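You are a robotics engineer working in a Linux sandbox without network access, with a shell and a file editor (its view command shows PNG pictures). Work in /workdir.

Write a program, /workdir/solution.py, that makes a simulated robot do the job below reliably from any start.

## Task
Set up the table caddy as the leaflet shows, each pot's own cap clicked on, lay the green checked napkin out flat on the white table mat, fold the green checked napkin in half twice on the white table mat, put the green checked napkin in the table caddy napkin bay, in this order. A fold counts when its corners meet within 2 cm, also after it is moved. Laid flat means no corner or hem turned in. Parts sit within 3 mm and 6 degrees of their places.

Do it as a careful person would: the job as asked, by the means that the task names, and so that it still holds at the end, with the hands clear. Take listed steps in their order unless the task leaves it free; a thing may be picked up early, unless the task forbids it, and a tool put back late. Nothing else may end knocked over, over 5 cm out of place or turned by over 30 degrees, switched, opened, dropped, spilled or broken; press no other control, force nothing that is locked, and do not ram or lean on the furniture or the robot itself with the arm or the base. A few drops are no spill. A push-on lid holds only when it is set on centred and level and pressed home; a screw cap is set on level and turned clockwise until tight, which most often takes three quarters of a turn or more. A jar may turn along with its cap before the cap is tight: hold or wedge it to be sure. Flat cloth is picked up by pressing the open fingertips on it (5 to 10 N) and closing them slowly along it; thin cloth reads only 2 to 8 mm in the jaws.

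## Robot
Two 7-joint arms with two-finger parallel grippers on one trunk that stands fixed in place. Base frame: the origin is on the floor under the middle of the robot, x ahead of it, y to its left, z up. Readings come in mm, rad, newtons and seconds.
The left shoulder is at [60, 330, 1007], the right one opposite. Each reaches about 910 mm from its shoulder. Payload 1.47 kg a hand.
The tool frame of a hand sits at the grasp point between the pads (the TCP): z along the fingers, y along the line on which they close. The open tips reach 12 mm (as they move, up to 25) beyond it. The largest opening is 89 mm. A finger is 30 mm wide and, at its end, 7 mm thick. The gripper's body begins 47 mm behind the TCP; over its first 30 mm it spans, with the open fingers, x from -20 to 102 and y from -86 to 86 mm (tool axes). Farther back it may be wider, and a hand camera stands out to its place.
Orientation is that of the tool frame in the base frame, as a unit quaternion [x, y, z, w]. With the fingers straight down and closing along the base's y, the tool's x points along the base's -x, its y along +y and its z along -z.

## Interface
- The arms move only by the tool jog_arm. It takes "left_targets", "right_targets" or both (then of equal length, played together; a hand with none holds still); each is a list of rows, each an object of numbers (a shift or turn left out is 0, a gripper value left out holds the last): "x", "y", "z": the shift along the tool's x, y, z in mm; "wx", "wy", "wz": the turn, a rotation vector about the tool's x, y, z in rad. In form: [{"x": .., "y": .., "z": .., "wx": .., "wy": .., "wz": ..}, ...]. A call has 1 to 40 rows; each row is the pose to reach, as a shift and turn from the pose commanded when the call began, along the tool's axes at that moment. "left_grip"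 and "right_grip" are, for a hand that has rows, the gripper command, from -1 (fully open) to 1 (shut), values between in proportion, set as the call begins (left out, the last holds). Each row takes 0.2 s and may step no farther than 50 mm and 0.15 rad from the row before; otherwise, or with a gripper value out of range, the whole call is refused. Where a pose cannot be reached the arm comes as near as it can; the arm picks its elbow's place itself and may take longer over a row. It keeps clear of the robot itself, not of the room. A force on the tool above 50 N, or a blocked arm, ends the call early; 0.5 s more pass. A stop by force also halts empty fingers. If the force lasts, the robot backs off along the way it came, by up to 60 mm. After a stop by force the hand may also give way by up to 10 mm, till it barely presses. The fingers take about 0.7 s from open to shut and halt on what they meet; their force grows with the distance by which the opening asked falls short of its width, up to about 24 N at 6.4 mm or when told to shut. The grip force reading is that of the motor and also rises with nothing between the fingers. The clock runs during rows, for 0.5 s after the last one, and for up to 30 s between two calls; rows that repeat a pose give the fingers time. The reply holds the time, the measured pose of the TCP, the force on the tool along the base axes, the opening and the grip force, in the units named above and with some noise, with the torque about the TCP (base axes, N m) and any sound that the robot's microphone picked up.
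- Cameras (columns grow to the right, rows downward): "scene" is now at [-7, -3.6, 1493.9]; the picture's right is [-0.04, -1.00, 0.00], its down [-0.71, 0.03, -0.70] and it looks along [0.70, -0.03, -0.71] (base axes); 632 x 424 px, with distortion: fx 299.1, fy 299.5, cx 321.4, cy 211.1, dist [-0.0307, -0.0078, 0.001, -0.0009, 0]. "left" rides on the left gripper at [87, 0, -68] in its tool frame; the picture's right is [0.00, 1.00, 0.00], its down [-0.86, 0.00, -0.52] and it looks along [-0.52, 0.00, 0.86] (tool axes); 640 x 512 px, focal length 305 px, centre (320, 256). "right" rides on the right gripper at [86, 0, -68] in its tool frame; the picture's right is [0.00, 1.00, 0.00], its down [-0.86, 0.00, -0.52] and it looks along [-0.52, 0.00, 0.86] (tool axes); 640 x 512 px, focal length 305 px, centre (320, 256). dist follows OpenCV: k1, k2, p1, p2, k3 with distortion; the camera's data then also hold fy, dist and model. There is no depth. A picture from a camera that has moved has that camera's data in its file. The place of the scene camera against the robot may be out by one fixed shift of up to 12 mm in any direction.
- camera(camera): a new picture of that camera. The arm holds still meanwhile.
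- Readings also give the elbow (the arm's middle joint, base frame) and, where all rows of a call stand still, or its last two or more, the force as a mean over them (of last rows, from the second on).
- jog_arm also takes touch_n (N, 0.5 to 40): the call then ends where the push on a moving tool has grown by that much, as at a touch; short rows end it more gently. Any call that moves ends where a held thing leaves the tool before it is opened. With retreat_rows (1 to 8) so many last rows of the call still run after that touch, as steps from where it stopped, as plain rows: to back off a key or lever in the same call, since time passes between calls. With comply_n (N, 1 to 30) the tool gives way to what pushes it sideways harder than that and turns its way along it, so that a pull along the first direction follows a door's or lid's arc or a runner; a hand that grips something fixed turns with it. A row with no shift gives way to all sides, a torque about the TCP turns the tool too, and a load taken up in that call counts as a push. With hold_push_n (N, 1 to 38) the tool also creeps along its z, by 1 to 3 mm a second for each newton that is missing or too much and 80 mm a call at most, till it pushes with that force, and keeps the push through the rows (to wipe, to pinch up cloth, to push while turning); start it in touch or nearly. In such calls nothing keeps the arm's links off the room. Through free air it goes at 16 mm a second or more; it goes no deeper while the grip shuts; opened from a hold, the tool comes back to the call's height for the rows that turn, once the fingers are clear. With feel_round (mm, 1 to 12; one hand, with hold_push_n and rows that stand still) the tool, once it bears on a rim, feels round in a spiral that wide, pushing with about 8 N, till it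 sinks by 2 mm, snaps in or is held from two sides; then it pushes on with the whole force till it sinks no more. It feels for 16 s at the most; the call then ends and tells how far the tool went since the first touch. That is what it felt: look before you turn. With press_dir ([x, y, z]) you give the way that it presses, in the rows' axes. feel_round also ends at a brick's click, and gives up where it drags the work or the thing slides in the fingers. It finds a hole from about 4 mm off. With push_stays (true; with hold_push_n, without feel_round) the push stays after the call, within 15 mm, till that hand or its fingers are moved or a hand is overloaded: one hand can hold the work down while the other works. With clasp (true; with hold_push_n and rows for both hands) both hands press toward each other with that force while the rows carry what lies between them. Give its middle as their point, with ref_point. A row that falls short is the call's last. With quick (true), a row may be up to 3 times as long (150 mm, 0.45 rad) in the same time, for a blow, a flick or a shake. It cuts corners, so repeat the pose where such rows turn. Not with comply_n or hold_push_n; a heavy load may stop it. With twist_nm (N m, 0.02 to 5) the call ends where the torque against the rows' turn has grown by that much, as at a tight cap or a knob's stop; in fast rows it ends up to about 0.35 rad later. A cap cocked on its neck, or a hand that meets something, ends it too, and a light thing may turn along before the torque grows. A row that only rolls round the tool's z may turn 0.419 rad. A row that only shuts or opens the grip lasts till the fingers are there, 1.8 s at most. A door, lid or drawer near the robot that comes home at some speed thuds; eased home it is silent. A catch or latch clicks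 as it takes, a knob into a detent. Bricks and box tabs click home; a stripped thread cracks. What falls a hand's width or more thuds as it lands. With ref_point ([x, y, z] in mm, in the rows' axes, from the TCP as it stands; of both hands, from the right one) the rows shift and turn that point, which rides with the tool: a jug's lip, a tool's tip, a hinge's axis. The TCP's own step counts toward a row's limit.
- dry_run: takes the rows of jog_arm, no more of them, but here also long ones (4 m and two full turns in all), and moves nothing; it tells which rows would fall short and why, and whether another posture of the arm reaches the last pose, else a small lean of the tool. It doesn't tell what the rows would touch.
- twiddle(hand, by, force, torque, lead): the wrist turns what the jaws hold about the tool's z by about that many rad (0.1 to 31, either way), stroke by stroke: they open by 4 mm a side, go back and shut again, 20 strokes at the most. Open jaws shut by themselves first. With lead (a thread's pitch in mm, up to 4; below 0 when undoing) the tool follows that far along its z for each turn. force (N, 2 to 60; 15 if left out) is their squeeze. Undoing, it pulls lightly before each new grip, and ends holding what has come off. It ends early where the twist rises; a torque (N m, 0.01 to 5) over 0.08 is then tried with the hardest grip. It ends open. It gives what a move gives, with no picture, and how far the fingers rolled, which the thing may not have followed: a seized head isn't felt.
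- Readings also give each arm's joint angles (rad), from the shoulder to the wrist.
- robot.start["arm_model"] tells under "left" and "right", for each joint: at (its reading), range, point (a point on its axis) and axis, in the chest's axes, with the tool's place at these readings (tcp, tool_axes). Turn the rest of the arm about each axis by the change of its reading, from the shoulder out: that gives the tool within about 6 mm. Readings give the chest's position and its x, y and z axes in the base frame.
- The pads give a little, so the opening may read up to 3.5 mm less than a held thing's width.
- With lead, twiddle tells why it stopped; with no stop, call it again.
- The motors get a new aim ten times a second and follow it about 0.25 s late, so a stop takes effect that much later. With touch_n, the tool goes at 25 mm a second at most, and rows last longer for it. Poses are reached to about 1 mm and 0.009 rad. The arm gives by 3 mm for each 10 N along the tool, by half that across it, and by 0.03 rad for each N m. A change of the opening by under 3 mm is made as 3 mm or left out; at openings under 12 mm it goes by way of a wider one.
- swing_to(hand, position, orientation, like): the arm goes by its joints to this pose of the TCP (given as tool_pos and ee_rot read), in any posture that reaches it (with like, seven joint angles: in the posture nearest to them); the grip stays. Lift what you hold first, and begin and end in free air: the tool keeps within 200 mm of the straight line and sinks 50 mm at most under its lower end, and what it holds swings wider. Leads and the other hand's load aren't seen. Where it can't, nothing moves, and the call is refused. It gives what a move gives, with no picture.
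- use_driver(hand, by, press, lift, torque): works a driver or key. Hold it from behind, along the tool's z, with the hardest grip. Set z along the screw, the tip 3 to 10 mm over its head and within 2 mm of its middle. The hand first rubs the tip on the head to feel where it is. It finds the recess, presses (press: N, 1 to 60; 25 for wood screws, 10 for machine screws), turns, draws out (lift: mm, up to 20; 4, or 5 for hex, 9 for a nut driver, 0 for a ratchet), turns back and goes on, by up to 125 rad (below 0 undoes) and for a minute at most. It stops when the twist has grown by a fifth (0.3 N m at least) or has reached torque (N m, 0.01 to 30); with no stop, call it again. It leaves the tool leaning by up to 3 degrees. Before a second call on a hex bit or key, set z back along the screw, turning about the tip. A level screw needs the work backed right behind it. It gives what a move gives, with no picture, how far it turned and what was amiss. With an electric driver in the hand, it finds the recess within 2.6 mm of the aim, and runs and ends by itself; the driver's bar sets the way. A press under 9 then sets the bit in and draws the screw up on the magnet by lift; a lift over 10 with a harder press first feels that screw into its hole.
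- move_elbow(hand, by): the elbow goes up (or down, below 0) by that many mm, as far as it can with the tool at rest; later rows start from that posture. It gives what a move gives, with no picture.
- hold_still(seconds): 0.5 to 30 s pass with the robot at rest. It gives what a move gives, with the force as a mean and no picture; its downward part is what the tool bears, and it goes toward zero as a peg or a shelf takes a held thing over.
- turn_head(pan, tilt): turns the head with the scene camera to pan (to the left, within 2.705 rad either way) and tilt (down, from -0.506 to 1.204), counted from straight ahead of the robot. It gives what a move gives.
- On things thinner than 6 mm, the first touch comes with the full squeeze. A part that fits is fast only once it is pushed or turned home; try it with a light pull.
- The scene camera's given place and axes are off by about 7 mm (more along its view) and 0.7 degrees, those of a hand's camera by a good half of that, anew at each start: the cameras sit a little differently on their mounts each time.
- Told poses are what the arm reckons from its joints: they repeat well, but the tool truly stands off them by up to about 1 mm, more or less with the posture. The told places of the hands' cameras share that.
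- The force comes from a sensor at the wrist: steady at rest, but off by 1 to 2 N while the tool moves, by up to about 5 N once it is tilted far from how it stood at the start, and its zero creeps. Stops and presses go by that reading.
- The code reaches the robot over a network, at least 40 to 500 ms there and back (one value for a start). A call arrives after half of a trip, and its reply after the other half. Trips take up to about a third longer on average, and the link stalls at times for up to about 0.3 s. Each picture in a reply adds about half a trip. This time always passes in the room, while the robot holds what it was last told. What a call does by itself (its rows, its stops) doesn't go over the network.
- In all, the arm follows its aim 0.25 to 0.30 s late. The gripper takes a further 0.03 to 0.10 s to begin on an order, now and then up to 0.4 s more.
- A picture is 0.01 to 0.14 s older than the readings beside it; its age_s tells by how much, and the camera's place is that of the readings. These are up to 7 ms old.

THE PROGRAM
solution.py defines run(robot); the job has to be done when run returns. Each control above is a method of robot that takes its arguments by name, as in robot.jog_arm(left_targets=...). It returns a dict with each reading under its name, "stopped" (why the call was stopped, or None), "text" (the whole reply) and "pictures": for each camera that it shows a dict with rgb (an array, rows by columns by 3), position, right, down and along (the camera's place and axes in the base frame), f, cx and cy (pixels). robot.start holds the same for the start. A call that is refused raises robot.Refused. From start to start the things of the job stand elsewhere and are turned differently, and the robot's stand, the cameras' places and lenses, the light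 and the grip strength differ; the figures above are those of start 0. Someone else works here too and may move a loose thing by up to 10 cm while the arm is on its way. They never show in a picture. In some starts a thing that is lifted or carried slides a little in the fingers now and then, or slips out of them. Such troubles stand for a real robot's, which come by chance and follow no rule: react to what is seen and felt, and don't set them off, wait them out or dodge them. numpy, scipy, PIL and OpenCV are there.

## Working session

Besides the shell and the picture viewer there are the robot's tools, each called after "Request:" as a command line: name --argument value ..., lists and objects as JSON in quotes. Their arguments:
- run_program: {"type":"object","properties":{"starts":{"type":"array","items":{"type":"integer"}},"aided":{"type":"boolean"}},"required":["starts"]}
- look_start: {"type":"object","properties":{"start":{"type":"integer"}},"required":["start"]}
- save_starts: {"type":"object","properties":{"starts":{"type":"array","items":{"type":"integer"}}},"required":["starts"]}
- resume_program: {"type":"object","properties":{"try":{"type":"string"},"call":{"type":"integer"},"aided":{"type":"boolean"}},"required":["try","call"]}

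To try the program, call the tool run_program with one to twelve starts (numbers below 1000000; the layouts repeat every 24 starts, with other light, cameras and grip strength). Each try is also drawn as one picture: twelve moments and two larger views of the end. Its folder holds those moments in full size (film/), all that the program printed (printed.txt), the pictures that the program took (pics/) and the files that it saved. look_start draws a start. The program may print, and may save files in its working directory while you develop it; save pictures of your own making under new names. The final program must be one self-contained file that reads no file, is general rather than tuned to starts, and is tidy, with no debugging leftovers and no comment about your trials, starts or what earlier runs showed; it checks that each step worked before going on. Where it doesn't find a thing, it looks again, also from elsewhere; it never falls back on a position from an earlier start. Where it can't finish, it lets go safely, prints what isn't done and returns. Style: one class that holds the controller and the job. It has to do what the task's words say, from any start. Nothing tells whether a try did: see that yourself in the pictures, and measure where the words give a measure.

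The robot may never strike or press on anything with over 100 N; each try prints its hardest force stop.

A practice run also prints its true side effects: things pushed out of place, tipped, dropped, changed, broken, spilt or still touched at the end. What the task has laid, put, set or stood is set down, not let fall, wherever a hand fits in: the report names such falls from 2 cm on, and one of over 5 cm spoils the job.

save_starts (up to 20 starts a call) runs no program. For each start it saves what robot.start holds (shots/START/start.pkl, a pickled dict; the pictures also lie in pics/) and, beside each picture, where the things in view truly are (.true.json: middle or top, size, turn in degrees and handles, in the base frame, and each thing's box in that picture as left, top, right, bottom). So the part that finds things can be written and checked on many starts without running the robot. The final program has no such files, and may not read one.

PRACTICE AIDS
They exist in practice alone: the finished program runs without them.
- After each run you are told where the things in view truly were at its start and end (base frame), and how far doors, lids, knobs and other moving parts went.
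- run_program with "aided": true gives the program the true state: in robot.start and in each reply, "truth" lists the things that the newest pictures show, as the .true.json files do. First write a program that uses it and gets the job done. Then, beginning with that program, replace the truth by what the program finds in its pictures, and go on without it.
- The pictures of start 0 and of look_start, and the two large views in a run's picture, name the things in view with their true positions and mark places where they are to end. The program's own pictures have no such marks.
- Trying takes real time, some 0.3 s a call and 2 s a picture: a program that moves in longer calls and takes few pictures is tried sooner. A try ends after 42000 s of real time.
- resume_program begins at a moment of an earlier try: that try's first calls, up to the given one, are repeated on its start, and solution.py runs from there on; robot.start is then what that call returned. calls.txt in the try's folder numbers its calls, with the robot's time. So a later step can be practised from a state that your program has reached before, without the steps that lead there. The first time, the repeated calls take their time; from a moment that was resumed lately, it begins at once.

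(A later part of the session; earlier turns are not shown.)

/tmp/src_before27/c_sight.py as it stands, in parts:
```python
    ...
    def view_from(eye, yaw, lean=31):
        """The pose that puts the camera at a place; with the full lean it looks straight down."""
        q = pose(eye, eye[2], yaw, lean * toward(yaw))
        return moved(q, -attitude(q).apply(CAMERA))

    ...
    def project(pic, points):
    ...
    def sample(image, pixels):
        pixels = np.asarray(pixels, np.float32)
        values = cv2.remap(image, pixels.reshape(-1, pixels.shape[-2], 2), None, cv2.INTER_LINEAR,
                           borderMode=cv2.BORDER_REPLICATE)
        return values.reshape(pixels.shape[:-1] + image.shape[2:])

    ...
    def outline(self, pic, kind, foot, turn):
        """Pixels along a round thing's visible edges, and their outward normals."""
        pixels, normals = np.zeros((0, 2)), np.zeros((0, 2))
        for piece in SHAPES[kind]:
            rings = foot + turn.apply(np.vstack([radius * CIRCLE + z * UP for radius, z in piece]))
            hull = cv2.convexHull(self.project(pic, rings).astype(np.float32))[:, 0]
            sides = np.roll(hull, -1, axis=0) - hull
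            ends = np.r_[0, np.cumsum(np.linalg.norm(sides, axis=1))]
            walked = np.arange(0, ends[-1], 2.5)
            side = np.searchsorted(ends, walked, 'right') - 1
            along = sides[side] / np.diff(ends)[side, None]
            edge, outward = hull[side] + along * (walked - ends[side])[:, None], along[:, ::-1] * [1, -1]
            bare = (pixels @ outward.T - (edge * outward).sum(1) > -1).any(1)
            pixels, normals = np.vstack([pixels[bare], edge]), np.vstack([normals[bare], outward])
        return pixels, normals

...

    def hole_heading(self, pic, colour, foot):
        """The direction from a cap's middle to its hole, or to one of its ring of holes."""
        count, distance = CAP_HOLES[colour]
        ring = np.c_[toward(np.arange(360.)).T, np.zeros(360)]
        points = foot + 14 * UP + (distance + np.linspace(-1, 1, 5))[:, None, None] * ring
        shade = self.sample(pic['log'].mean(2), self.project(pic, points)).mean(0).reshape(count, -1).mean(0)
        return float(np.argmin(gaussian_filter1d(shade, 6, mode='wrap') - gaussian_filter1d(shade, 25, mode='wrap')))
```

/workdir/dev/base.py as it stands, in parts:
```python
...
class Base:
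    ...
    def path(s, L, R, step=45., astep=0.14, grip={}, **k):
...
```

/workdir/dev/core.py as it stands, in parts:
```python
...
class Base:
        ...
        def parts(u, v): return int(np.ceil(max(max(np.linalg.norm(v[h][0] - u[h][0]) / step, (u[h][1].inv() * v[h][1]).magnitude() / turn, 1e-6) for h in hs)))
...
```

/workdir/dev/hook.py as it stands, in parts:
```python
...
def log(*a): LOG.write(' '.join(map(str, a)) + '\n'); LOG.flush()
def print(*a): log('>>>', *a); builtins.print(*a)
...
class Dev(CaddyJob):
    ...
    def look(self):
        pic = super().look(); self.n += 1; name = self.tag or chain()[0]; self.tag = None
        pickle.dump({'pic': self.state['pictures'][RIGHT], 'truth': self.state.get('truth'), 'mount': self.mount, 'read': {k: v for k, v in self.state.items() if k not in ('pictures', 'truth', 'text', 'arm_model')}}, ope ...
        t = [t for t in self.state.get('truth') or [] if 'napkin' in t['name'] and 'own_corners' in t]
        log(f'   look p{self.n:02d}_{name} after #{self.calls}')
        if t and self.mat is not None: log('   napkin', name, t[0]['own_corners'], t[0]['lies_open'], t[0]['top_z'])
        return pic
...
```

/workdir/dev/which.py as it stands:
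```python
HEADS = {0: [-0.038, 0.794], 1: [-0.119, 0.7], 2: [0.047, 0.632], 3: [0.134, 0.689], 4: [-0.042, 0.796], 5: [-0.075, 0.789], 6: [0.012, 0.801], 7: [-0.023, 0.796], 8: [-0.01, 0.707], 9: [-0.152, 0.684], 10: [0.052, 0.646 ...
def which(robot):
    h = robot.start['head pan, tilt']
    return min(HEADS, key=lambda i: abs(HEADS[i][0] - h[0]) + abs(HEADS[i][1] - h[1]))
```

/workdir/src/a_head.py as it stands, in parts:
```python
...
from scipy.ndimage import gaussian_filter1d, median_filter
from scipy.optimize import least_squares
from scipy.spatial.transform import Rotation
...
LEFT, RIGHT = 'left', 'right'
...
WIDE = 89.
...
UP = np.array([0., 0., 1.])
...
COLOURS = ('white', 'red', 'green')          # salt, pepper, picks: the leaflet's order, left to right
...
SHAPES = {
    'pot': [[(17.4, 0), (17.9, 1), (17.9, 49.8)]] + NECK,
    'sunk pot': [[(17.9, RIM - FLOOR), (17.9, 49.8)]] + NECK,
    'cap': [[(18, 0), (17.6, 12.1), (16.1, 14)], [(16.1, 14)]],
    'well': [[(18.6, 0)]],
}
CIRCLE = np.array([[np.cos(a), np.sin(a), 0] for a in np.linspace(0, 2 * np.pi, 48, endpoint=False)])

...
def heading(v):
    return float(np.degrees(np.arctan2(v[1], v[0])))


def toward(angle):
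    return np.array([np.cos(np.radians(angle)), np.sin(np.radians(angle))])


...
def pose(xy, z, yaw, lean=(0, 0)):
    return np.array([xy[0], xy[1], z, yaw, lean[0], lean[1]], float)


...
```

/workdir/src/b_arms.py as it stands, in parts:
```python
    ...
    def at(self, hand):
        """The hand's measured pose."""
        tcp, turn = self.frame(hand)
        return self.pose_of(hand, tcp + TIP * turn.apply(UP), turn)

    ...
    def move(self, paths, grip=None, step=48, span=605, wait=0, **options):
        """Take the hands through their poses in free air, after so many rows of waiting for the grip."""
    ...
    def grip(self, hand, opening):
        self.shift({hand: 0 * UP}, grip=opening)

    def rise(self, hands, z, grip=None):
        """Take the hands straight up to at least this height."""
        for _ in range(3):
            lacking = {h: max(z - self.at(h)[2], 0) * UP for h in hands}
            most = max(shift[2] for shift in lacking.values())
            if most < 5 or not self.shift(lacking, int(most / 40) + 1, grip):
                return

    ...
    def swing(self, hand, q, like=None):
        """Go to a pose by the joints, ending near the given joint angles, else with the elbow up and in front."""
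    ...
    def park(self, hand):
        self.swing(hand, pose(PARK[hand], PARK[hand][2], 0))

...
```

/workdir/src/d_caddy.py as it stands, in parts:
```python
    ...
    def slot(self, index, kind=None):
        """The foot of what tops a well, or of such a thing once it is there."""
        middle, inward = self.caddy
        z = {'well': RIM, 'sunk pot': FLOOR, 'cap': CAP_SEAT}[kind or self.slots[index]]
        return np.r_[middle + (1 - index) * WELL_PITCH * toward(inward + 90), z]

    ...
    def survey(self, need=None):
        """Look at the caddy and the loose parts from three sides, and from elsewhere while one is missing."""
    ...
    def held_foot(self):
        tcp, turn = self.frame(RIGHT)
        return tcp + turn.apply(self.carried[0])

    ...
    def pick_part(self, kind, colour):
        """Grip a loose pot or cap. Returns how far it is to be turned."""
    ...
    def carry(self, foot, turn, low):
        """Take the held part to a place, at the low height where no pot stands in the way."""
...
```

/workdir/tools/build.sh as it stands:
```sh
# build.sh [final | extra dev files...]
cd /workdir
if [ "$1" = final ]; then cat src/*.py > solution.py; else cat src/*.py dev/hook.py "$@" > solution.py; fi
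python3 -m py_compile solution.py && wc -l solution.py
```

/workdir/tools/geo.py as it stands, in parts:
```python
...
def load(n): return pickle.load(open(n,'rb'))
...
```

View /workdir/view/a.png

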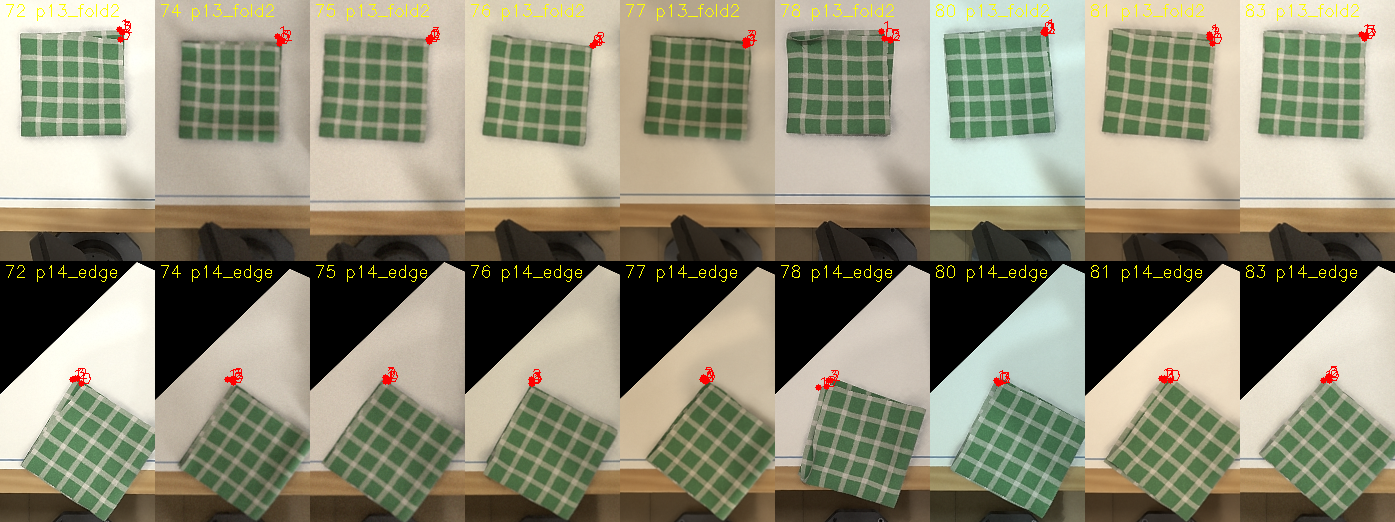

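```bash
cd /workdir; python3 tools/multi.py 32_79 7 0.42 470,950,-120,460 p05 kite; cp view/a.png view/b.png; python3 tools/multi.py 32_73 7 0.42 470,950,-120,460 kite mid laid flat; python3 - <<'E'
import cv2,numpy as np
a=cv2.imread('view/a.png'); b=cv2.imread('view/b.png'); w=max(a.shape[1],b.shape[1])
p=lambda i:np.pad(i,((0,0),(0,w-i.shape[1]),(0,0)))
cv2.imwrite('view/a.png',np.vstack([p(b),p(a)]))
E
grep -n "pinch\|hover\|napkin \(kite\|look\)" runs/032_start79/log.txt | head -24 | cut -c1-170
```

```text
18:   napkin look_down [[692.0, 364.0, 741.0], [604.0, 409.0, 741.0], [657.0, 300.0, 741.0], [834.0, 322.0, 741.0]] 0.25 806.0
20:#15 t=38 move<hover l[818,311,761,-13,16,-3] w=44.3 Fz=0.2 e=335
23:#18 t=42 shift<pinch l[820,312,746,-13,16,-4] w=1.9 Fz=7.2 e=336
24:#19 t=44 shift<pinch l[818,312,764,-13,16,-4] w=1.9 Fz=0.2 e=336
29:   napkin kite [[676.0, 198.0, 741.0], [554.0, 87.0, 744.0], [659.0, 194.0, 761.0], [664.0, 380.0, 764.0]] 0.43 799.0
37:   napkin kite [[662.0, 165.0, 741.0], [544.0, 98.0, 748.0], [641.0, 165.0, 750.0], [667.0, 378.0, 764.0]] 0.43 798.0
45:   napkin kite [[640.0, 166.0, 743.0], [565.0, 58.0, 746.0], [660.0, 214.0, 741.0], [660.0, 380.0, 764.0]] 0.48 799.0
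53:   napkin kite [[645.0, 161.0, 744.0], [555.0, 69.0, 746.0], [641.0, 172.0, 754.0], [663.0, 380.0, 764.0]] 0.45 799.0
59:#46 t=111 move<hover l[662,61,755,-100,0,0] w=44.0 Fz=0.2 e=266
62:#49 t=116 shift<pinch l[663,60,744,-100,1,0] w=8.4 Fz=5.9 e=265
63:#50 t=117 shift<pinch l[662,61,763,-100,0,0] w=1.9 Fz=0.0 e=266
68:   napkin kite [[659.0, 166.0, 742.0], [746.0, 351.0, 746.0], [688.0, 269.0, 742.0], [602.0, 40.0, 743.0]] 0.41 786.0
70:#55 t=132 move<hover r[631,-75,756,14,0,0] w=49.9 Fz=-0.1 e=-239
73:#58 t=136 shift<pinch r[633,-76,740,14,0,0] w=0.0 Fz=-0.1 e=-237 ! stopped in row 1 (right hand): the held thing left the tool; the commanded pose is now the measured 
74:#59 t=137 shift<pinch r[633,-75,765,14,0,0] w=0.0 Fz=0.0 e=-240
83:   napkin kite [[636.0, 168.0, 748.0], [682.0, 309.0, 745.0], [688.0, 244.0, 744.0], [599.0, 38.0, 741.0]] 0.4 777.0
91:   napkin kite [[624.0, 153.0, 746.0], [666.0, 322.0, 745.0], [687.0, 249.0, 741.0], [607.0, 39.0, 741.0]] 0.4 777.0
99:   napkin kite [[629.0, 145.0, 744.0], [678.0, 317.0, 745.0], [694.0, 250.0, 741.0], [605.0, 38.0, 741.0]] 0.38 781.0
109:   napkin look_down [[629.0, 145.0, 744.0], [678.0, 317.0, 745.0], [694.0, 250.0, 741.0], [605.0, 38.0, 741.0]] 0.38 781.0
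111:#87 t=196 move<hover l[666,385,754,50,0,0] w=44.0 Fz=-0.1 e=334
114:#90 t=200 shift<pinch l[669,384,743,50,1,0] w=2.5 Fz=7.0 e=334
115:#91 t=201 shift<pinch l[667,385,763,50,0,0] w=2.5 Fz=-0.2 e=333
120:   napkin kite [[647.0, 103.0, 758.0], [664.0, 332.0, 744.0], [671.0, 273.0, 742.0], [621.0, 68.0, 742.0]] 0.37 793.0
128:   napkin kite [[652.0, 100.0, 758.0], [673.0, 328.0, 745.0], [659.0, 307.0, 741.0], [598.0, 86.0, 740.0]] 0.42 793.0
```

View /workdir/view/a.png

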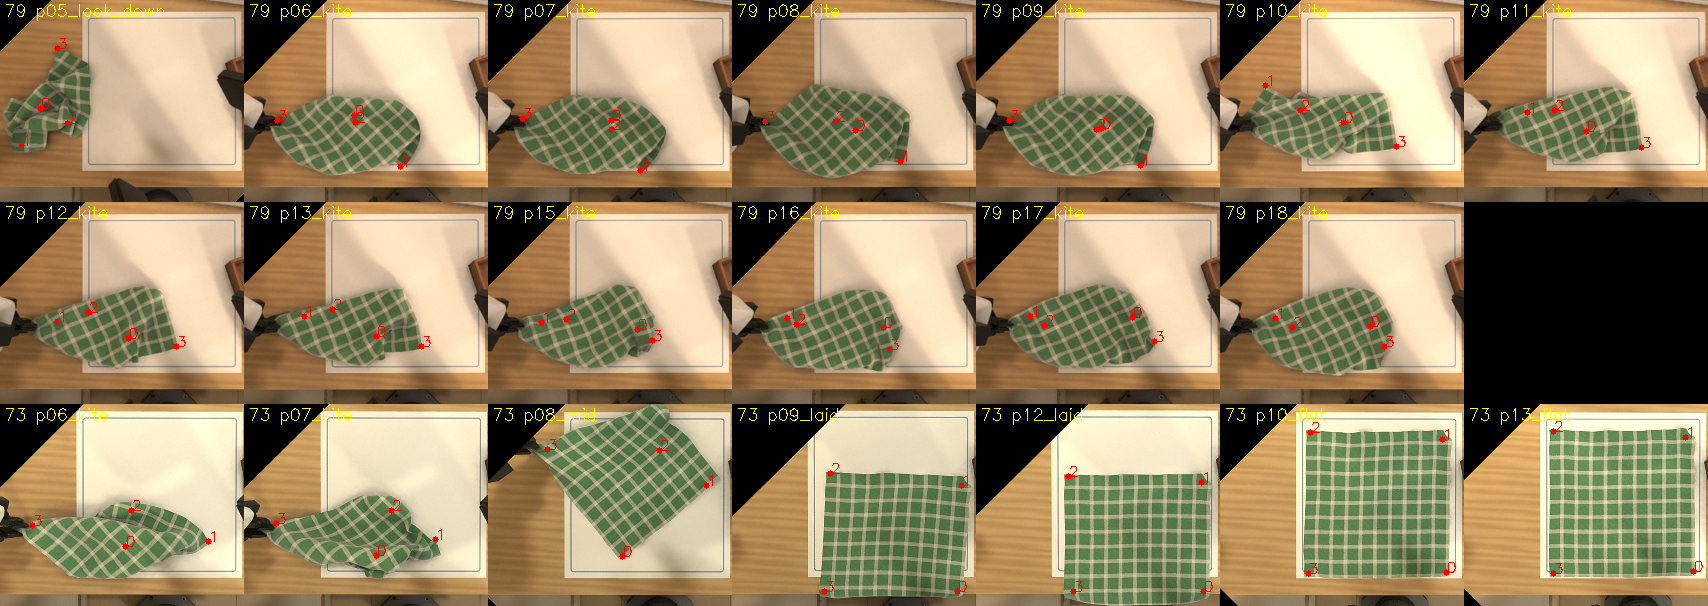

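```bash
cd /workdir && for s in 62 67 69; do grep -n "left the tool" -B3 -A1 runs/031_start$s/log.txt | head -6 | cut -c1-150; ls runs/031_start$s/*.pkl | xargs -n1 basename | head -16 | tr '\n' ' '; echo; done; python3 - <<'E'
import pickle,glob,cv2,numpy as np,json
ims=[]
for s,c in ((62,'pepper'),(67,'salt'),(69,'tooth')):
    fs=sorted(glob.glob(f'/workdir/runs/031_start{s}/p*_survey.pkl'))[3:6]
    for f in fs:
        D=pickle.load(open(f,'rb')); ims.append(cv2.resize(D['pic']['rgb'][:,:,::-1],None,fx=.62,fy=.62,interpolation=cv2.INTER_AREA))
    print(s,[t for t in D['truth'] if t.get('tilt_deg',t.get('tilt',0)) and t.get('tilt_deg',t.get('tilt',0))>5])
sc=[cv2.resize(cv2.imread(f'/workdir/shots/{n}/pics/000_scene.png'),ims[0].shape[1::-1]) for n in (0,7,14)]
cv2.imwrite('/workdir/view/a.png',np.vstack([np.hstack(ims[3*i:3*i+3]+[sc[i]]) for i in range(3)]))
E
```

```text
31-#23 t=53 move<pick_part r[679,-416,820,1,0,0] w=57.7 Fz=-0.2 e=-353
32-#24 t=56 shift<pick_part r[680,-417,775,1,0,0] w=57.7 Fz=0.1 e=-355
33-#25 t=58 shift<grip r[681,-417,776,1,0,0] w=36.0 Fz=0.0 e=-355
34:#26 t=60 move<carry r[655,-368,809,31,0,0] w=0.0 Fz=0.0 e=-349 ! stopped in row 5 (right hand): the held thing left the tool; the commanded pose is
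35:>>> Trouble: a move was stopped: stopped in row 5 (right hand): the held thing left the tool; the commanded pose is now the measured one
36-#27 t=61 shift<let_go l[680,390,900,0,0,0] w=58.0 Fz=-0.3 e=349 r[655,-368,809,31,0,0] w=58.0 Fz=0.0 e=-349
p01_survey.pkl p02_survey.pkl p03_survey.pkl p04_pick_part.pkl p05_seat_part.pkl p06_put_pot.pkl p07_pick_part.pkl p08_survey.pkl p09_survey.pkl p10_survey.pkl p11_pick_part.pkl p12_survey.pkl p13_survey.pkl p14_survey.pkl p15_pick_part.pkl p16_survey.pkl 
16-#11 t=29 move<pick_part r[605,-418,820,0,0,0] w=58.0 Fz=-0.1 e=-348
17-#12 t=32 shift<pick_part r[605,-417,775,0,0,0] w=58.0 Fz=0.0 e=-350
18-#13 t=34 shift<grip r[605,-417,775,0,0,0] w=36.0 Fz=0.0 e=-350
19:#14 t=35 move<carry r[605,-344,809,23,0,0] w=0.0 Fz=-0.2 e=-335 ! stopped in row 5 (right hand): the held thing left the tool; the commanded pose i
20:>>> Trouble: a move was stopped: stopped in row 5 (right hand): the held thing left the tool; the commanded pose is now the measured one
21-#15 t=37 shift<let_go l[680,390,900,0,0,0] w=58.0 Fz=-0.2 e=349 r[606,-345,809,23,0,0] w=58.0 Fz=-0.1 e=-335
p01_survey.pkl p02_survey.pkl p03_survey.pkl p04_pick_part.pkl p05_survey.pkl p06_survey.pkl p07_survey.pkl p08_survey.pkl p09_survey.pkl p10_survey.pkl p11_survey.pkl p12_survey.pkl p13_survey.pkl p14_survey.pkl p15_survey.pkl p16_survey.pkl 
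46-#35 t=73 move<pick_part r[745,-418,821,0,2,0] w=57.8 Fz=0.0 e=-359
47-#36 t=76 shift<pick_part r[744,-418,774,0,2,0] w=57.8 Fz=0.2 e=-360
48-#37 t=78 shift<grip r[744,-418,774,0,2,0] w=36.1 Fz=0.2 e=-360
49:#38 t=80 move<carry r[683,-374,809,41,1,1] w=0.0 Fz=0.4 e=-360 ! stopped in row 7 (right hand): the held thing left the tool; the commanded pose is
50:>>> Trouble: a move was stopped: stopped in row 7 (right hand): the held thing left the tool; the commanded pose is now the measured one
51-#39 t=82 shift<let_go l[680,390,900,0,0,0] w=58.1 Fz=-0.3 e=349 r[682,-374,809,41,1,1] w=58.1 Fz=0.0 e=-360
p01_survey.pkl p02_survey.pkl p03_survey.pkl p04_pick_part.pkl p05_seat_part.pkl p06_put_pot.pkl p07_pick_part.pkl p08_seat_part.pkl p09_put_pot.pkl p10_pick_part.pkl p11_survey.pkl p12_survey.pkl p13_survey.pkl p14_pick_part.pkl p15_survey.pkl p16_survey.pkl 
62 [{'name': 'pepper pot', 'centre': [673.0, -359.0, 771.0], 'size': [36.0, 36.0, 60.0], 'yaw': -175.0, 'tilt': 57, 'foot_top_z': [734.0, 807.0]}]
67 [{'name': 'salt cellar', 'centre': [545.0, -367.0, 758.0], 'size': [36.0, 36.0, 60.0], 'yaw': 16.0, 'tilt': 90, 'foot_top_z': [738.0, 778.0]}]
69 [{'name': 'toothpick pot', 'centre': [710.0, -365.0, 773.0], 'size': [36.0, 36.0, 60.0], 'yaw': -145.0, 'tilt': 43, 'foot_top_z': [734.0, 813.0]}]xargs: basename: terminated by signal 13
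xargs: basename: terminated by signal 13
xargs: basename: terminated by signal 13
```

View /workdir/view/a.png

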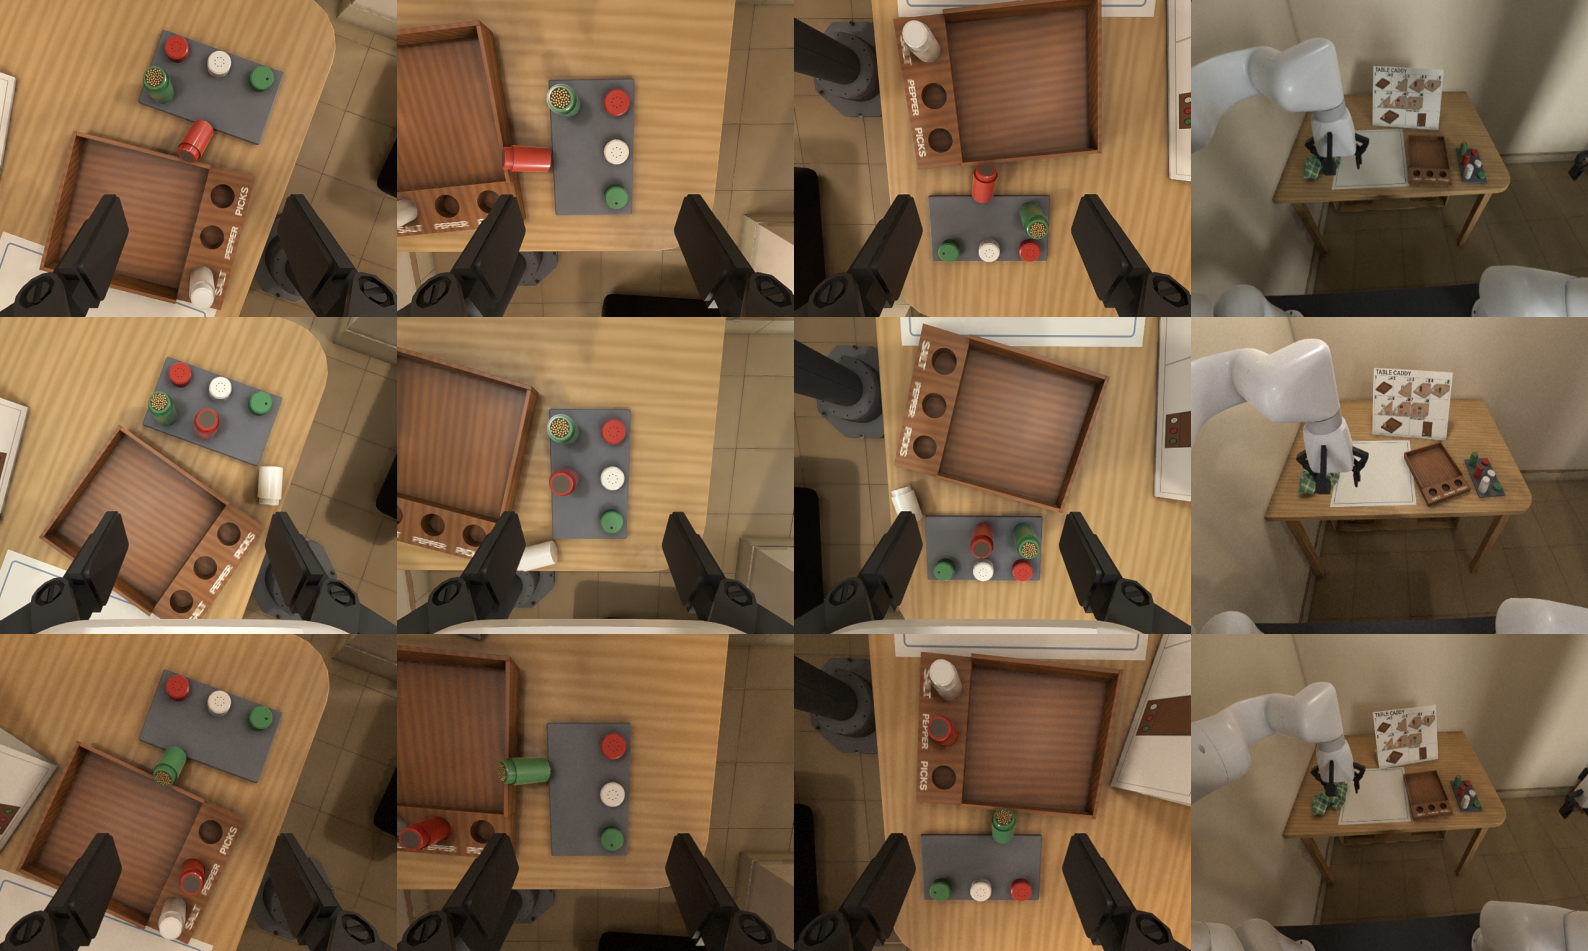

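```bash
cd /workdir && cat tools/offline.py; ls runs/031_start62 | grep -v pkl; python3 - <<'E'
p='src/a_head.py'; s=open(p).read()
s=s.replace("from scipy.optimize import least_squares","from scipy.optimize import least_squares, minimize")
s=s.replace("""    'well': [[(18.6, 0)]],
}""","""    'well': [[(18.6, 0)]],
}
HEIGHT = {'pot': 60., 'cap': 14.}""")
open(p,'w').write(s)
p='src/c_sight.py'; s=open(p).read()
s=s.replace("""        pixels, normals = np.zeros((0, 2)), np.zeros((0, 2))
        for piece in SHAPES[kind]:
""","""        pixels, normals = np.zeros((0, 2)), np.zeros((0, 2))
        top_shows = turn.apply(UP) @ (pic['eye'] - foot) > SHAPES[kind][-1][0][1]
        for piece in SHAPES[kind] if top_shows else SHAPES[kind][-2::-1]:
""")
s=s.replace('''    def hole_heading(self, pic, colour, foot):''','''    def likeness(self, views, kind, middle, turn, width):
        """How well a part's outline, turned so, follows edges that have its colour on their inner side."""
        shares = []
        for pic, image in views:
            pixels, normals = self.outline(pic, kind, middle - turn.apply(HEIGHT[kind] / 2 * UP), turn)
            inner, outer = (self.sample(image, pixels + d * normals) for d in (-width, width))
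            contrast = np.linalg.norm((inner - outer)[:, :3], axis=1)
            shares.append(np.mean(contrast / (contrast + 0.3) * np.abs(inner - outer)[:, 3].clip(0.3)) + 0.3 * inner[:, 3].mean())
        return np.mean(shares)

    def hole_heading(self, pic, colour, foot):''')
open(p,'w').write(s)
E
```

```text
"""job = offline.job(); pic = offline.pic(job, pkl)"""
import sys, os, glob, pickle, numpy as np, types
from scipy.spatial.transform import Rotation
np.set_printoptions(precision=1, suppress=True, linewidth=200, legacy='1.25')
G = {}; exec(''.join(open(f).read() for f in sorted(glob.glob('/workdir/src/*.py'))), G)
def job():
    j = G['CaddyJob'](types.SimpleNamespace(start={})); j.edge = 505.; j.mat = np.array([735, 79.]); j.caddy = (np.array([600., -230]), 0.); return j
def pic(j, f):
    D = pickle.load(open(f, 'rb')); j.state = dict(D['read']); j.mount = np.array(D.get('mount', np.zeros(6)))
    j.call = lambda *a, **k: {'pictures': {'right': D['pic']}}
    for b in D.get('truth') or []:
        if b['name'] == 'table caddy napkin bay': j.caddy = (np.array(b['top'][:2]) - 134 * G['toward'](b['yaw'] + 90), b['yaw'] + 90)
    t = [t for t in D.get('truth') or [] if 'own_corners' in t]
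    return j.look(), (t[0] if t else None)
calls.txt
film
film.png
log.txt
pics
printed.txt
solution.py
```

```bash
cd /workdir && cat > dev/p2.py <<'E'
# drop every part on its way to the caddy and take the survey's pictures (data for the fallen-part finder)
def main(job):
    k = which(job.robot); rng = np.random.default_rng(k)
    job.park(LEFT); job.swing(RIGHT, job.view_from((660, -340, 1060), -70)); job.survey()
    job.board_yaw = np.clip(heading(job.parts['pot', 'green'] - job.parts['pot', 'white']), -25, 25)
    for kind in ('pot', 'cap'):
        for i, colour in enumerate(COLOURS):
            try:
                job.pick_part(kind, colour); start = job.held_foot(); goal = job.slot(i)
                xy = start[:2] + (goal[:2] - start[:2]) * rng.uniform(0.25, 0.75); xy[0] = max(xy[0], 600)
                job.carry(xy, 0, 790 if kind == 'pot' else 826)
                if k % 3:
                    q = job.at(RIGHT); yaw = rng.uniform(-90, 90)
                    job.move({RIGHT: [pose(q, q[2] + 5, yaw, rng.uniform(15, 40) * toward(yaw))]}, span=None)
                job.grip(RIGHT, 58); job.carried = None
            except RuntimeError as e: log('   fail', e); job.grip(RIGHT, 58); job.carried = None
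        job.rise([RIGHT], 880)
        for eye, yaw, lean in (((660, -340, 1060), -70, 31), ((720, -460, 1040), 0, 22), ((690, -270, 1060), 90, 22)):
            job.move({RIGHT: [job.view_from(np.array(eye, float), yaw, lean)]}, WIDE, span=None); job.tag = 'drop' + kind; job.look()
E
bash tools/build.sh dev/which.py dev/p2.py
```

```text
1386 solution.py
```

Request:
run_program --starts '[84,85,86,87,88,89,90,91]' --aided true

```text
start 84: the program ran to its end; ended at 161 s after 77 calls; force stops 0; side effects: none; picture: runs/033_start84/film.png
truly, at the start (base frame, mm): wooden table caddy middle [705.0, -260.0, 756.0], turned -93.0 degrees; salt cellar middle [605.0, -418.0, 778.0], turned 180.0 degrees; pepper pot middle [675.0, -418.0, 778.0], turned 180.0 degrees; toothpick pot middle [745.0, -418.0, 778.0], turned 180.0 degrees; white pot cap middle [675.0, -488.0, 755.0], turned 180.0 degrees; red pot cap middle [745.0, -488.0, 755.0], turned 180.0 degrees; green pot cap middle [605.0, -488.0, 755.0], turned 180.0 degrees; green checked napkin middle [688.0, 350.0, 759.0], its own corners [[692.0, 364.0, 741.0], [604.0, 409.0, 741.0], [657.0, 300.0, 741.0], [834.0, 322.0, 741.0]], 25% lying open; white table mat top [735.0, 79.0, 740.0], turned -90.0 degrees; table caddy napkin bay top [738.0, -261.0, 746.0], turned -93.0 degrees
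truly, at the end (base frame, mm): wooden table caddy middle [705.0, -259.0, 756.0], turned -92.0 degrees; salt cellar middle [616.0, -277.0, 792.0], turned -154.0 degrees; pepper pot middle [644.0, -406.0, 766.0], turned 178.0 degrees; toothpick pot middle [715.0, -385.0, 777.0], turned 28.0 degrees; white pot cap middle [659.0, -190.0, 753.0], turned 89.0 degrees; red pot cap middle [807.0, -448.0, 747.0], turned -139.0 degrees; green pot cap middle [598.0, -384.0, 752.0], turned 134.0 degrees; green checked napkin middle [688.0, 350.0, 759.0], its own corners [[692.0, 364.0, 741.0], [604.0, 409.0, 741.0], [657.0, 300.0, 741.0], [834.0, 322.0, 741.0]], 25% lying open; white table mat top [735.0, 79.0, 740.0], turned -90.0 degrees; table caddy napkin bay top [738.0, -261.0, 746.0], turned -92.0 degrees; little grey board middle [675.0, -455.0, 744.0], turned -90.0 degrees

start 85: the program ran to its end; ended at 128 s after 76 calls; force stops 0; side effects: none; picture: runs/033_start85/film.png
truly, at the start (base frame, mm): wooden table caddy middle [696.0, -250.0, 756.0], turned -89.0 degrees; salt cellar middle [596.0, -407.0, 778.0], turned 175.0 degrees; pepper pot middle [666.0, -413.0, 778.0], turned 175.0 degrees; toothpick pot middle [735.0, -420.0, 778.0], turned 175.0 degrees; white pot cap middle [659.0, -483.0, 755.0], turned 175.0 degrees; red pot cap middle [729.0, -490.0, 755.0], turned 175.0 degrees; green pot cap middle [589.0, -477.0, 755.0], turned 175.0 degrees; green checked napkin middle [688.0, 350.0, 759.0], its own corners [[692.0, 364.0, 741.0], [604.0, 409.0, 741.0], [657.0, 300.0, 741.0], [834.0, 322.0, 741.0]], 25% lying open; white table mat top [735.0, 79.0, 740.0], turned -90.0 degrees; table caddy napkin bay top [729.0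, -249.0, 746.0], turned -89.0 degrees
truly, at the end (base frame, mm): wooden table caddy middle [696.0, -250.0, 756.0], turned -89.0 degrees; salt cellar middle [585.0, -272.0, 792.0], turned -48.0 degrees; pepper pot middle [767.0, -177.0, 764.0], turned 57.0 degrees; toothpick pot middle [671.0, -310.0, 764.0], turned -171.0 degrees; white pot cap middle [719.0, -376.0, 752.0], turned 84.0 degrees; red pot cap middle [682.0, -377.0, 752.0], turned 41.0 degrees; green pot cap middle [572.0, -479.0, 755.0], turned 165.0 degrees; green checked napkin middle [688.0, 350.0, 759.0], its own corners [[692.0, 364.0, 741.0], [604.0, 409.0, 741.0], [657.0, 300.0, 741.0], [834.0, 322.0, 741.0]], 25% lying open; white table mat top [735.0, 79.0, 740.0], turned -90.0 degrees; table caddy napkin bay top [729.0, -249.0, 746.0], turned -89.0 degrees; little grey board middle [664.0, -448.0, 744.0], turned -95.0 degrees

start 86: the program ran to its end; ended at 150 s after 77 calls; force stops 0; side effects: none; picture: runs/033_start86/film.png
truly, at the start (base frame, mm): wooden table caddy middle [698.0, -219.0, 756.0], turned -84.0 degrees; salt cellar middle [610.0, -417.0, 778.0], turned -180.0 degrees; pepper pot middle [680.0, -417.0, 778.0], turned -180.0 degrees; toothpick pot middle [750.0, -416.0, 778.0], turned -180.0 degrees; white pot cap middle [681.0, -487.0, 755.0], turned -180.0 degrees; red pot cap middle [751.0, -486.0, 755.0], turned -180.0 degrees; green pot cap middle [611.0, -487.0, 755.0], turned -180.0 degrees; green checked napkin middle [688.0, 350.0, 759.0], its own corners [[692.0, 364.0, 741.0], [604.0, 409.0, 741.0], [657.0, 300.0, 741.0], [834.0, 322.0, 741.0]], 25% lying open; white table mat top [735.0, 79.0, 740.0], turned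 -90.0 degrees; table caddy napkin bay top [731.0, -216.0, 746.0], turned -84.0 degrees
truly, at the end (base frame, mm): wooden table caddy middle [698.0, -218.0, 756.0], turned -84.0 degrees; salt cellar middle [540.0, -357.0, 758.0], turned -62.0 degrees; pepper pot middle [621.0, -369.0, 758.0], turned 74.0 degrees; toothpick pot middle [763.0, -347.0, 758.0], turned 118.0 degrees; white pot cap middle [705.0, -282.0, 753.0], turned 23.0 degrees; red pot cap middle [740.0, -292.0, 753.0], turned -134.0 degrees; green pot cap middle [598.0, -452.0, 755.0], turned 102.0 degrees; green checked napkin middle [688.0, 350.0, 759.0], its own corners [[692.0, 364.0, 741.0], [604.0, 409.0, 741.0], [657.0, 300.0, 741.0], [834.0, 322.0, 741.0]], 25% lying open; white table mat top [735.0, 79.0, 740.0], turned -90.0 degrees; table caddy napkin bay top [731.0, -215.0, 746.0], turned -84.0 degrees; little grey board middle [681.0, -452.0, 744.0], turned -88.0 degrees; table caddy leaflet middle [1045.0, -135.0, 873.0], turned -80.0 degrees

start 87: the program ran to its end; ended at 125 s after 77 calls; force stops 0; side effects: none; picture: runs/033_start87/film.png
truly, at the start (base frame, mm): wooden table caddy middle [704.0, -222.0, 756.0], turned -96.0 degrees; salt cellar middle [587.0, -405.0, 778.0], turned 167.0 degrees; pepper pot middle [655.0, -421.0, 778.0], turned 167.0 degrees; toothpick pot middle [723.0, -437.0, 778.0], turned 167.0 degrees; white pot cap middle [639.0, -489.0, 755.0], turned 167.0 degrees; red pot cap middle [707.0, -505.0, 755.0], turned 167.0 degrees; green pot cap middle [571.0, -473.0, 755.0], turned 167.0 degrees; green checked napkin middle [688.0, 350.0, 759.0], its own corners [[692.0, 364.0, 741.0], [604.0, 409.0, 741.0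], [657.0, 300.0, 741.0], [834.0, 322.0, 741.0]], 25% lying open; white table mat top [735.0, 79.0, 740.0], turned -90.0 degrees; table caddy napkin bay top [737.0, -226.0, 746.0], turned -96.0 degrees
truly, at the end (base frame, mm): wooden table caddy middle [704.0, -222.0, 756.0], turned -96.0 degrees; salt cellar middle [612.0, -244.0, 792.0], turned -155.0 degrees; pepper pot middle [581.0, -343.0, 758.0], turned -77.0 degrees; toothpick pot middle [714.0, -388.0, 770.0], turned -134.0 degrees; white pot cap middle [635.0, -317.0, 774.0], turned 168.0 degrees; red pot cap middle [805.0, -435.0, 747.0], turned -129.0 degrees; green pot cap middle [672.0, -365.0, 747.0], turned -124.0 degrees; green checked napkin middle [688.0, 350.0, 759.0], its own corners [[692.0, 364.0, 741.0], [604.0, 409.0, 741.0], [657.0, 300.0, 741.0], [834.0, 322.0, 741.0]], 25% lying open; white table mat top [735.0, 79.0, 740.0], turned -90.0 degrees; table caddy napkin bay top [737.0, -225.0, 746.0], turned -96.0 degrees; little grey board middle [648.0, -457.0, 744.0], turned -104.0 degrees; table caddy leaflet middle [1057.0, -96.0, 873.0], turned -90.0 degrees

start 88: the program ran to its end; ended at 123 s after 70 calls; force stops 0; side effects: none; picture: runs/033_start88/film.png
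truly, at the start (base frame, mm): wooden table caddy middle [732.0, -216.0, 756.0], turned -102.0 degrees; salt cellar middle [637.0, -404.0, 778.0], turned 163.0 degrees; pepper pot middle [704.0, -425.0, 778.0], turned 163.0 degrees; toothpick pot middle [771.0, -446.0, 778.0], turned 163.0 degrees; white pot cap middle [683.0, -492.0, 755.0], turned 163.0 degrees; red pot cap middle [750.0, -513.0, 755.0], turned 163.0 degrees; green pot cap middle [616.0, -471.0, 755.0], turned 163.0 degrees; green checked napkin middle [688.0, 350.0, 759.0], its own corners [[692.0, 364.0, 741.0], [604.0, 409.0, 741.0], [657.0, 300.0, 741.0], [834.0, 322.0, 741.0]], 25% lying open; white table mat top [735.0, 79.0, 740.0], turned -90.0 degrees; table caddy napkin bay top [764.0, -223.0, 746.0], turned -102.0 degrees
truly, at the end (base frame, mm): wooden table caddy middle [732.0, -216.0, 756.0], turned -102.0 degrees; salt cellar middle [606.0, -258.0, 779.0], turned 137.0 degrees; pepper pot middle [663.0, -377.0, 765.0], turned 165.0 degrees; toothpick pot middle [705.0, -367.0, 770.0], turned 163.0 degrees; white pot cap middle [656.0, -326.0, 758.0], turned -180.0 degrees; red pot cap middle [696.0, -448.0, 755.0], turned 167.0 degrees; green pot cap middle [580.0, -390.0, 747.0], turned -146.0 degrees; green checked napkin middle [688.0, 350.0, 759.0], its own corners [[692.0, 364.0, 741.0], [604.0, 409.0, 741.0], [657.0, 300.0, 741.0], [834.0, 322.0, 741.0]], 25% lying open; white table mat top [735.0, 79.0, 740.0], turned -90.0 degrees; table caddy napkin bay top [764.0, -223.0, 746.0], turned -102.0 degrees; little grey board middle [695.0, -455.0, 744.0], turned -106.0 degrees

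start 89: the program ran to its end; ended at 161 s after 77 calls; force stops 0; side effects: caddy picks cap on the floor; picture: runs/033_start89/film.png
truly, at the start (base frame, mm): wooden table caddy middle [688.0, -218.0, 756.0], turned -104.0 degrees; salt cellar middle [608.0, -417.0, 778.0], turned 177.0 degrees; pepper pot middle [677.0, -420.0, 778.0], turned 177.0 degrees; toothpick pot middle [747.0, -423.0, 778.0], turned 177.0 degrees; white pot cap middle [674.0, -490.0, 755.0], turned 177.0 degrees; red pot cap middle [744.0, -493.0, 755.0], turned 177.0 degrees; green pot cap middle [604.0, -487.0, 755.0], turned 177.0 degrees; green checked napkin middle [688.0, 350.0, 759.0], its own corners [[692.0, 364.0, 741.0], [604.0, 409.0, 741.0], [657.0, 300.0, 741.0], [834.0, 322.0, 741.0]], 25% lying open; white table mat top [735.0, 79.0, 740.0], turned -90.0 degrees; table caddy napkin bay top [720.0, -226.0, 746.0], turned -104.0 degrees
truly, at the end (base frame, mm): wooden table caddy middle [688.0, -218.0, 756.0], turned -104.0 degrees; salt cellar middle [578.0, -216.0, 780.0], turned 69.0 degrees; pepper pot middle [633.0, -259.0, 776.0], turned -154.0 degrees; toothpick pot middle [642.0, -348.0, 758.0], turned 166.0 degrees; white pot cap middle [688.0, -262.0, 764.0], turned 74.0 degrees; red pot cap middle [766.0, -316.0, 753.0], turned 103.0 degrees; green checked napkin middle [688.0, 350.0, 759.0], its own corners [[692.0, 364.0, 741.0], [604.0, 409.0, 741.0], [657.0, 300.0, 741.0], [834.0, 322.0, 741.0]], 25% lying open; white table mat top [735.0, 79.0, 740.0], turned -90.0 degrees; table caddy napkin bay top [720.0, -226.0, 746.0], turned -104.0 degrees; little grey board middle [676.0, -455.0, 744.0], turned -93.0 degrees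; table caddy leaflet middle [1043.0, -135.0, 873.0], turned -71.0 degrees

start 90: the program ran to its end; ended at 136 s after 76 calls; force stops 0; side effects: caddy pepper cap on the floor; picture: runs/033_start90/film.png
truly, at the start (base frame, mm): wooden table caddy middle [731.0, -243.0, 756.0], turned -91.0 degrees; salt cellar middle [619.0, -434.0, 778.0], turned -171.0 degrees; pepper pot middle [688.0, -423.0, 778.0], turned -171.0 degrees; toothpick pot middle [757.0, -412.0, 778.0], turned -171.0 degrees; white pot cap middle [699.0, -492.0, 755.0], turned -171.0 degrees; red pot cap middle [768.0, -482.0, 755.0], turned -171.0 degrees; green pot cap middle [630.0, -503.0, 755.0], turned -171.0 degrees; green checked napkin middle [688.0, 351.0, 759.0], its own corners [[692.0, 364.0, 741.0], [603.0, 409.0, 741.0], [656.0, 300.0, 741.0], [834.0, 322.0, 741.0]], 25% lying open; white table mat top [735.0, 79.0, 740.0], turned -90.0 degrees; table caddy napkin bay top [764.0, -244.0, 746.0], turned -91.0 degrees; little grey board middle [693.0, -458.0, 744.0], turned -81.0 degrees
truly, at the end (base frame, mm): wooden table caddy middle [731.0, -243.0, 756.0], turned -91.0 degrees; salt cellar middle [627.0, -427.0, 766.0], turned -173.0 degrees; pepper pot middle [725.0, -300.0, 764.0], turned -88.0 degrees; toothpick pot middle [722.0, -370.0, 773.0], turned -85.0 degrees; white pot cap middle [685.0, -375.0, 747.0], turned 73.0 degrees; green pot cap middle [683.0, -399.0, 760.0], turned -72.0 degrees; green checked napkin middle [688.0, 351.0, 759.0], its own corners [[692.0, 364.0, 741.0], [603.0, 409.0, 741.0], [656.0, 300.0, 741.0], [834.0, 322.0, 741.0]], 25% lying open; white table mat top [735.0, 79.0, 740.0], turned -90.0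 degrees; table caddy napkin bay top [764.0, -243.0, 746.0], turned -91.0 degrees; little grey board middle [694.0, -458.0, 744.0], turned -82.0 degrees; table caddy leaflet middle [1027.0, -60.0, 873.0], turned -79.0 degrees

start 91: the program ran to its end; ended at 159 s after 77 calls; force stops 0; side effects: caddy pepper broken; picture: runs/033_start91/film.png
truly, at the start (base frame, mm): wooden table caddy middle [696.0, -234.0, 756.0], turned -105.0 degrees; salt cellar middle [605.0, -418.0, 778.0], turned 180.0 degrees; pepper pot middle [675.0, -418.0, 778.0], turned 180.0 degrees; toothpick pot middle [745.0, -418.0, 778.0], turned 180.0 degrees; white pot cap middle [675.0, -488.0, 755.0], turned 180.0 degrees; red pot cap middle [745.0, -488.0, 755.0], turned 180.0 degrees; green pot cap middle [605.0, -488.0, 755.0], turned 180.0 degrees; green checked napkin middle [688.0, 350.0, 759.0], its own corners [[692.0, 364.0, 741.0], [604.0, 409.0, 741.0], [657.0, 300.0, 741.0], [834.0, 322.0, 741.0]], 25% lying open; white table mat top [735.0, 79.0, 740.0], turned -90.0 degrees; table caddy napkin bay top [727.0, -242.0, 746.0], turned -105.0 degrees
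truly, at the end (base frame, mm): wooden table caddy middle [696.0, -234.0, 756.0], turned -105.0 degrees; salt cellar middle [695.0, -234.0, 764.0], turned 72.0 degrees; pepper pot middle [-6636.0, -8959.0, -59978.0], turned 55.0 degrees; toothpick pot middle [653.0, -365.0, 758.0], turned 70.0 degrees; white pot cap middle [683.0, -293.0, 753.0], turned 84.0 degrees; red pot cap middle [815.0, -422.0, 747.0], turned -10.0 degrees; green pot cap middle [703.0, -404.0, 755.0], turned -131.0 degrees; green checked napkin middle [688.0, 350.0, 759.0], its own corners [[692.0, 364.0, 741.0], [604.0, 409.0, 741.0], [657.0, 300.0, 741.0], [834.0, 322.0, 741.0]], 25% lying open; white table mat top [735.0, 79.0, 740.0], turned -90.0 degrees; table caddy napkin bay top [727.0, -242.0, 746.0], turned -105.0 degrees; little grey board middle [676.0, -455.0, 744.0], turned -90.0 degrees; table caddy leaflet middle [1048.0, -134.0, 873.0], turned -84.0 degrees
```

```bash
cd /workdir; python3 - <<'E'
import pickle,glob
for d in sorted(glob.glob('/workdir/runs/033_*')):
    T={}
    for f in sorted(glob.glob(d+'/p*_dropcap.pkl')):
        for t in pickle.load(open(f,'rb'))['truth']: T[t['name']]=t
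    print(d[-2:],[(n[:5]+n[-3:],t.get('tilt',0),int(t['centre'][2])) for n,t in T.items() if 'size' in t and t['size'][0]==36])
print(T['white pot cap'])
E
```

```text
84 [('salt lar', 0, 792), ('peppepot', 89, 766), ('toothpot', 14, 777), ('whitecap', 180, 753), ('red pcap', 180, 747), ('greencap', 159, 752)]
85 [('salt lar', 0, 792), ('peppepot', 90, 764), ('toothpot', 90, 764), ('whitecap', 15, 752), ('red pcap', 160, 752), ('greencap', 0, 755)]
86 [('salt lar', 90, 758), ('peppepot', 90, 758), ('toothpot', 90, 758), ('whitecap', 180, 753), ('red pcap', 180, 753), ('greencap', 180, 755)]
87 [('salt lar', 0, 792), ('peppepot', 90, 758), ('toothpot', 0, 770), ('whitecap', 17, 774), ('red pcap', 0, 747), ('greencap', 180, 747)]
88 [('salt lar', 73, 779), ('peppepot', 74, 765), ('toothpot', 0, 770), ('whitecap', 118, 758), ('red pcap', 0, 755), ('greencap', 180, 747)]
89 []
90 [('salt lar', 89, 766), ('peppepot', 90, 764), ('toothpot', 16, 773), ('whitecap', 180, 747), ('red pcap', 90, 18), ('greencap', 161, 760)]
91 [('salt lar', 90, 764), ('peppepot', 44, -59978), ('toothpot', 90, 758), ('whitecap', 180, 753), ('red pcap', 180, 747), ('greencap', 0, 755)]
{'name': 'white pot cap', 'centre': [683.0, -293.0, 753.0], 'size': [36.0, 36.0, 14.0], 'yaw': 84.0, 'tilt': 180, 'foot_top_z': [746.0, 760.0]}
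```

```bash
cd /workdir && cat > tools/dropcrops.py <<'E'
import sys,glob,pickle,cv2,numpy as np
sys.path.insert(0,'/workdir/tools'); import offline as O
rows=[]
for s in (84,85,86,87,88,91):
    row=[]
    for name in ('white pot cap','red pot cap','green pot cap'):
        for f in sorted(glob.glob(f'/workdir/runs/033_start{s}/p*_dropcap.pkl')):
            D=pickle.load(open(f,'rb')); j=O.job(); pic,_=O.pic(j,f); t=[t for t in D['truth'] if t['name']==name]
            c=np.zeros((140,140,3),np.uint8)
            if t:
                u,v=j.project(pic,np.array(t[0]['centre'])); c=cv2.resize(cv2.getRectSubPix(D['pic']['rgb'][:,:,::-1].copy(),(56,56),(float(u),float(v))),(140,140),interpolation=cv2.INTER_CUBIC)
                cv2.putText(c,f"{s} {t[0].get('tilt',0)}",(2,14),0,.5,(0,255,255),1)
            row.append(c)
    rows.append(np.hstack(row))
cv2.imwrite('/workdir/view/a.png',np.vstack(rows))
E
python3 tools/dropcrops.py
```

```text
(no output)
```

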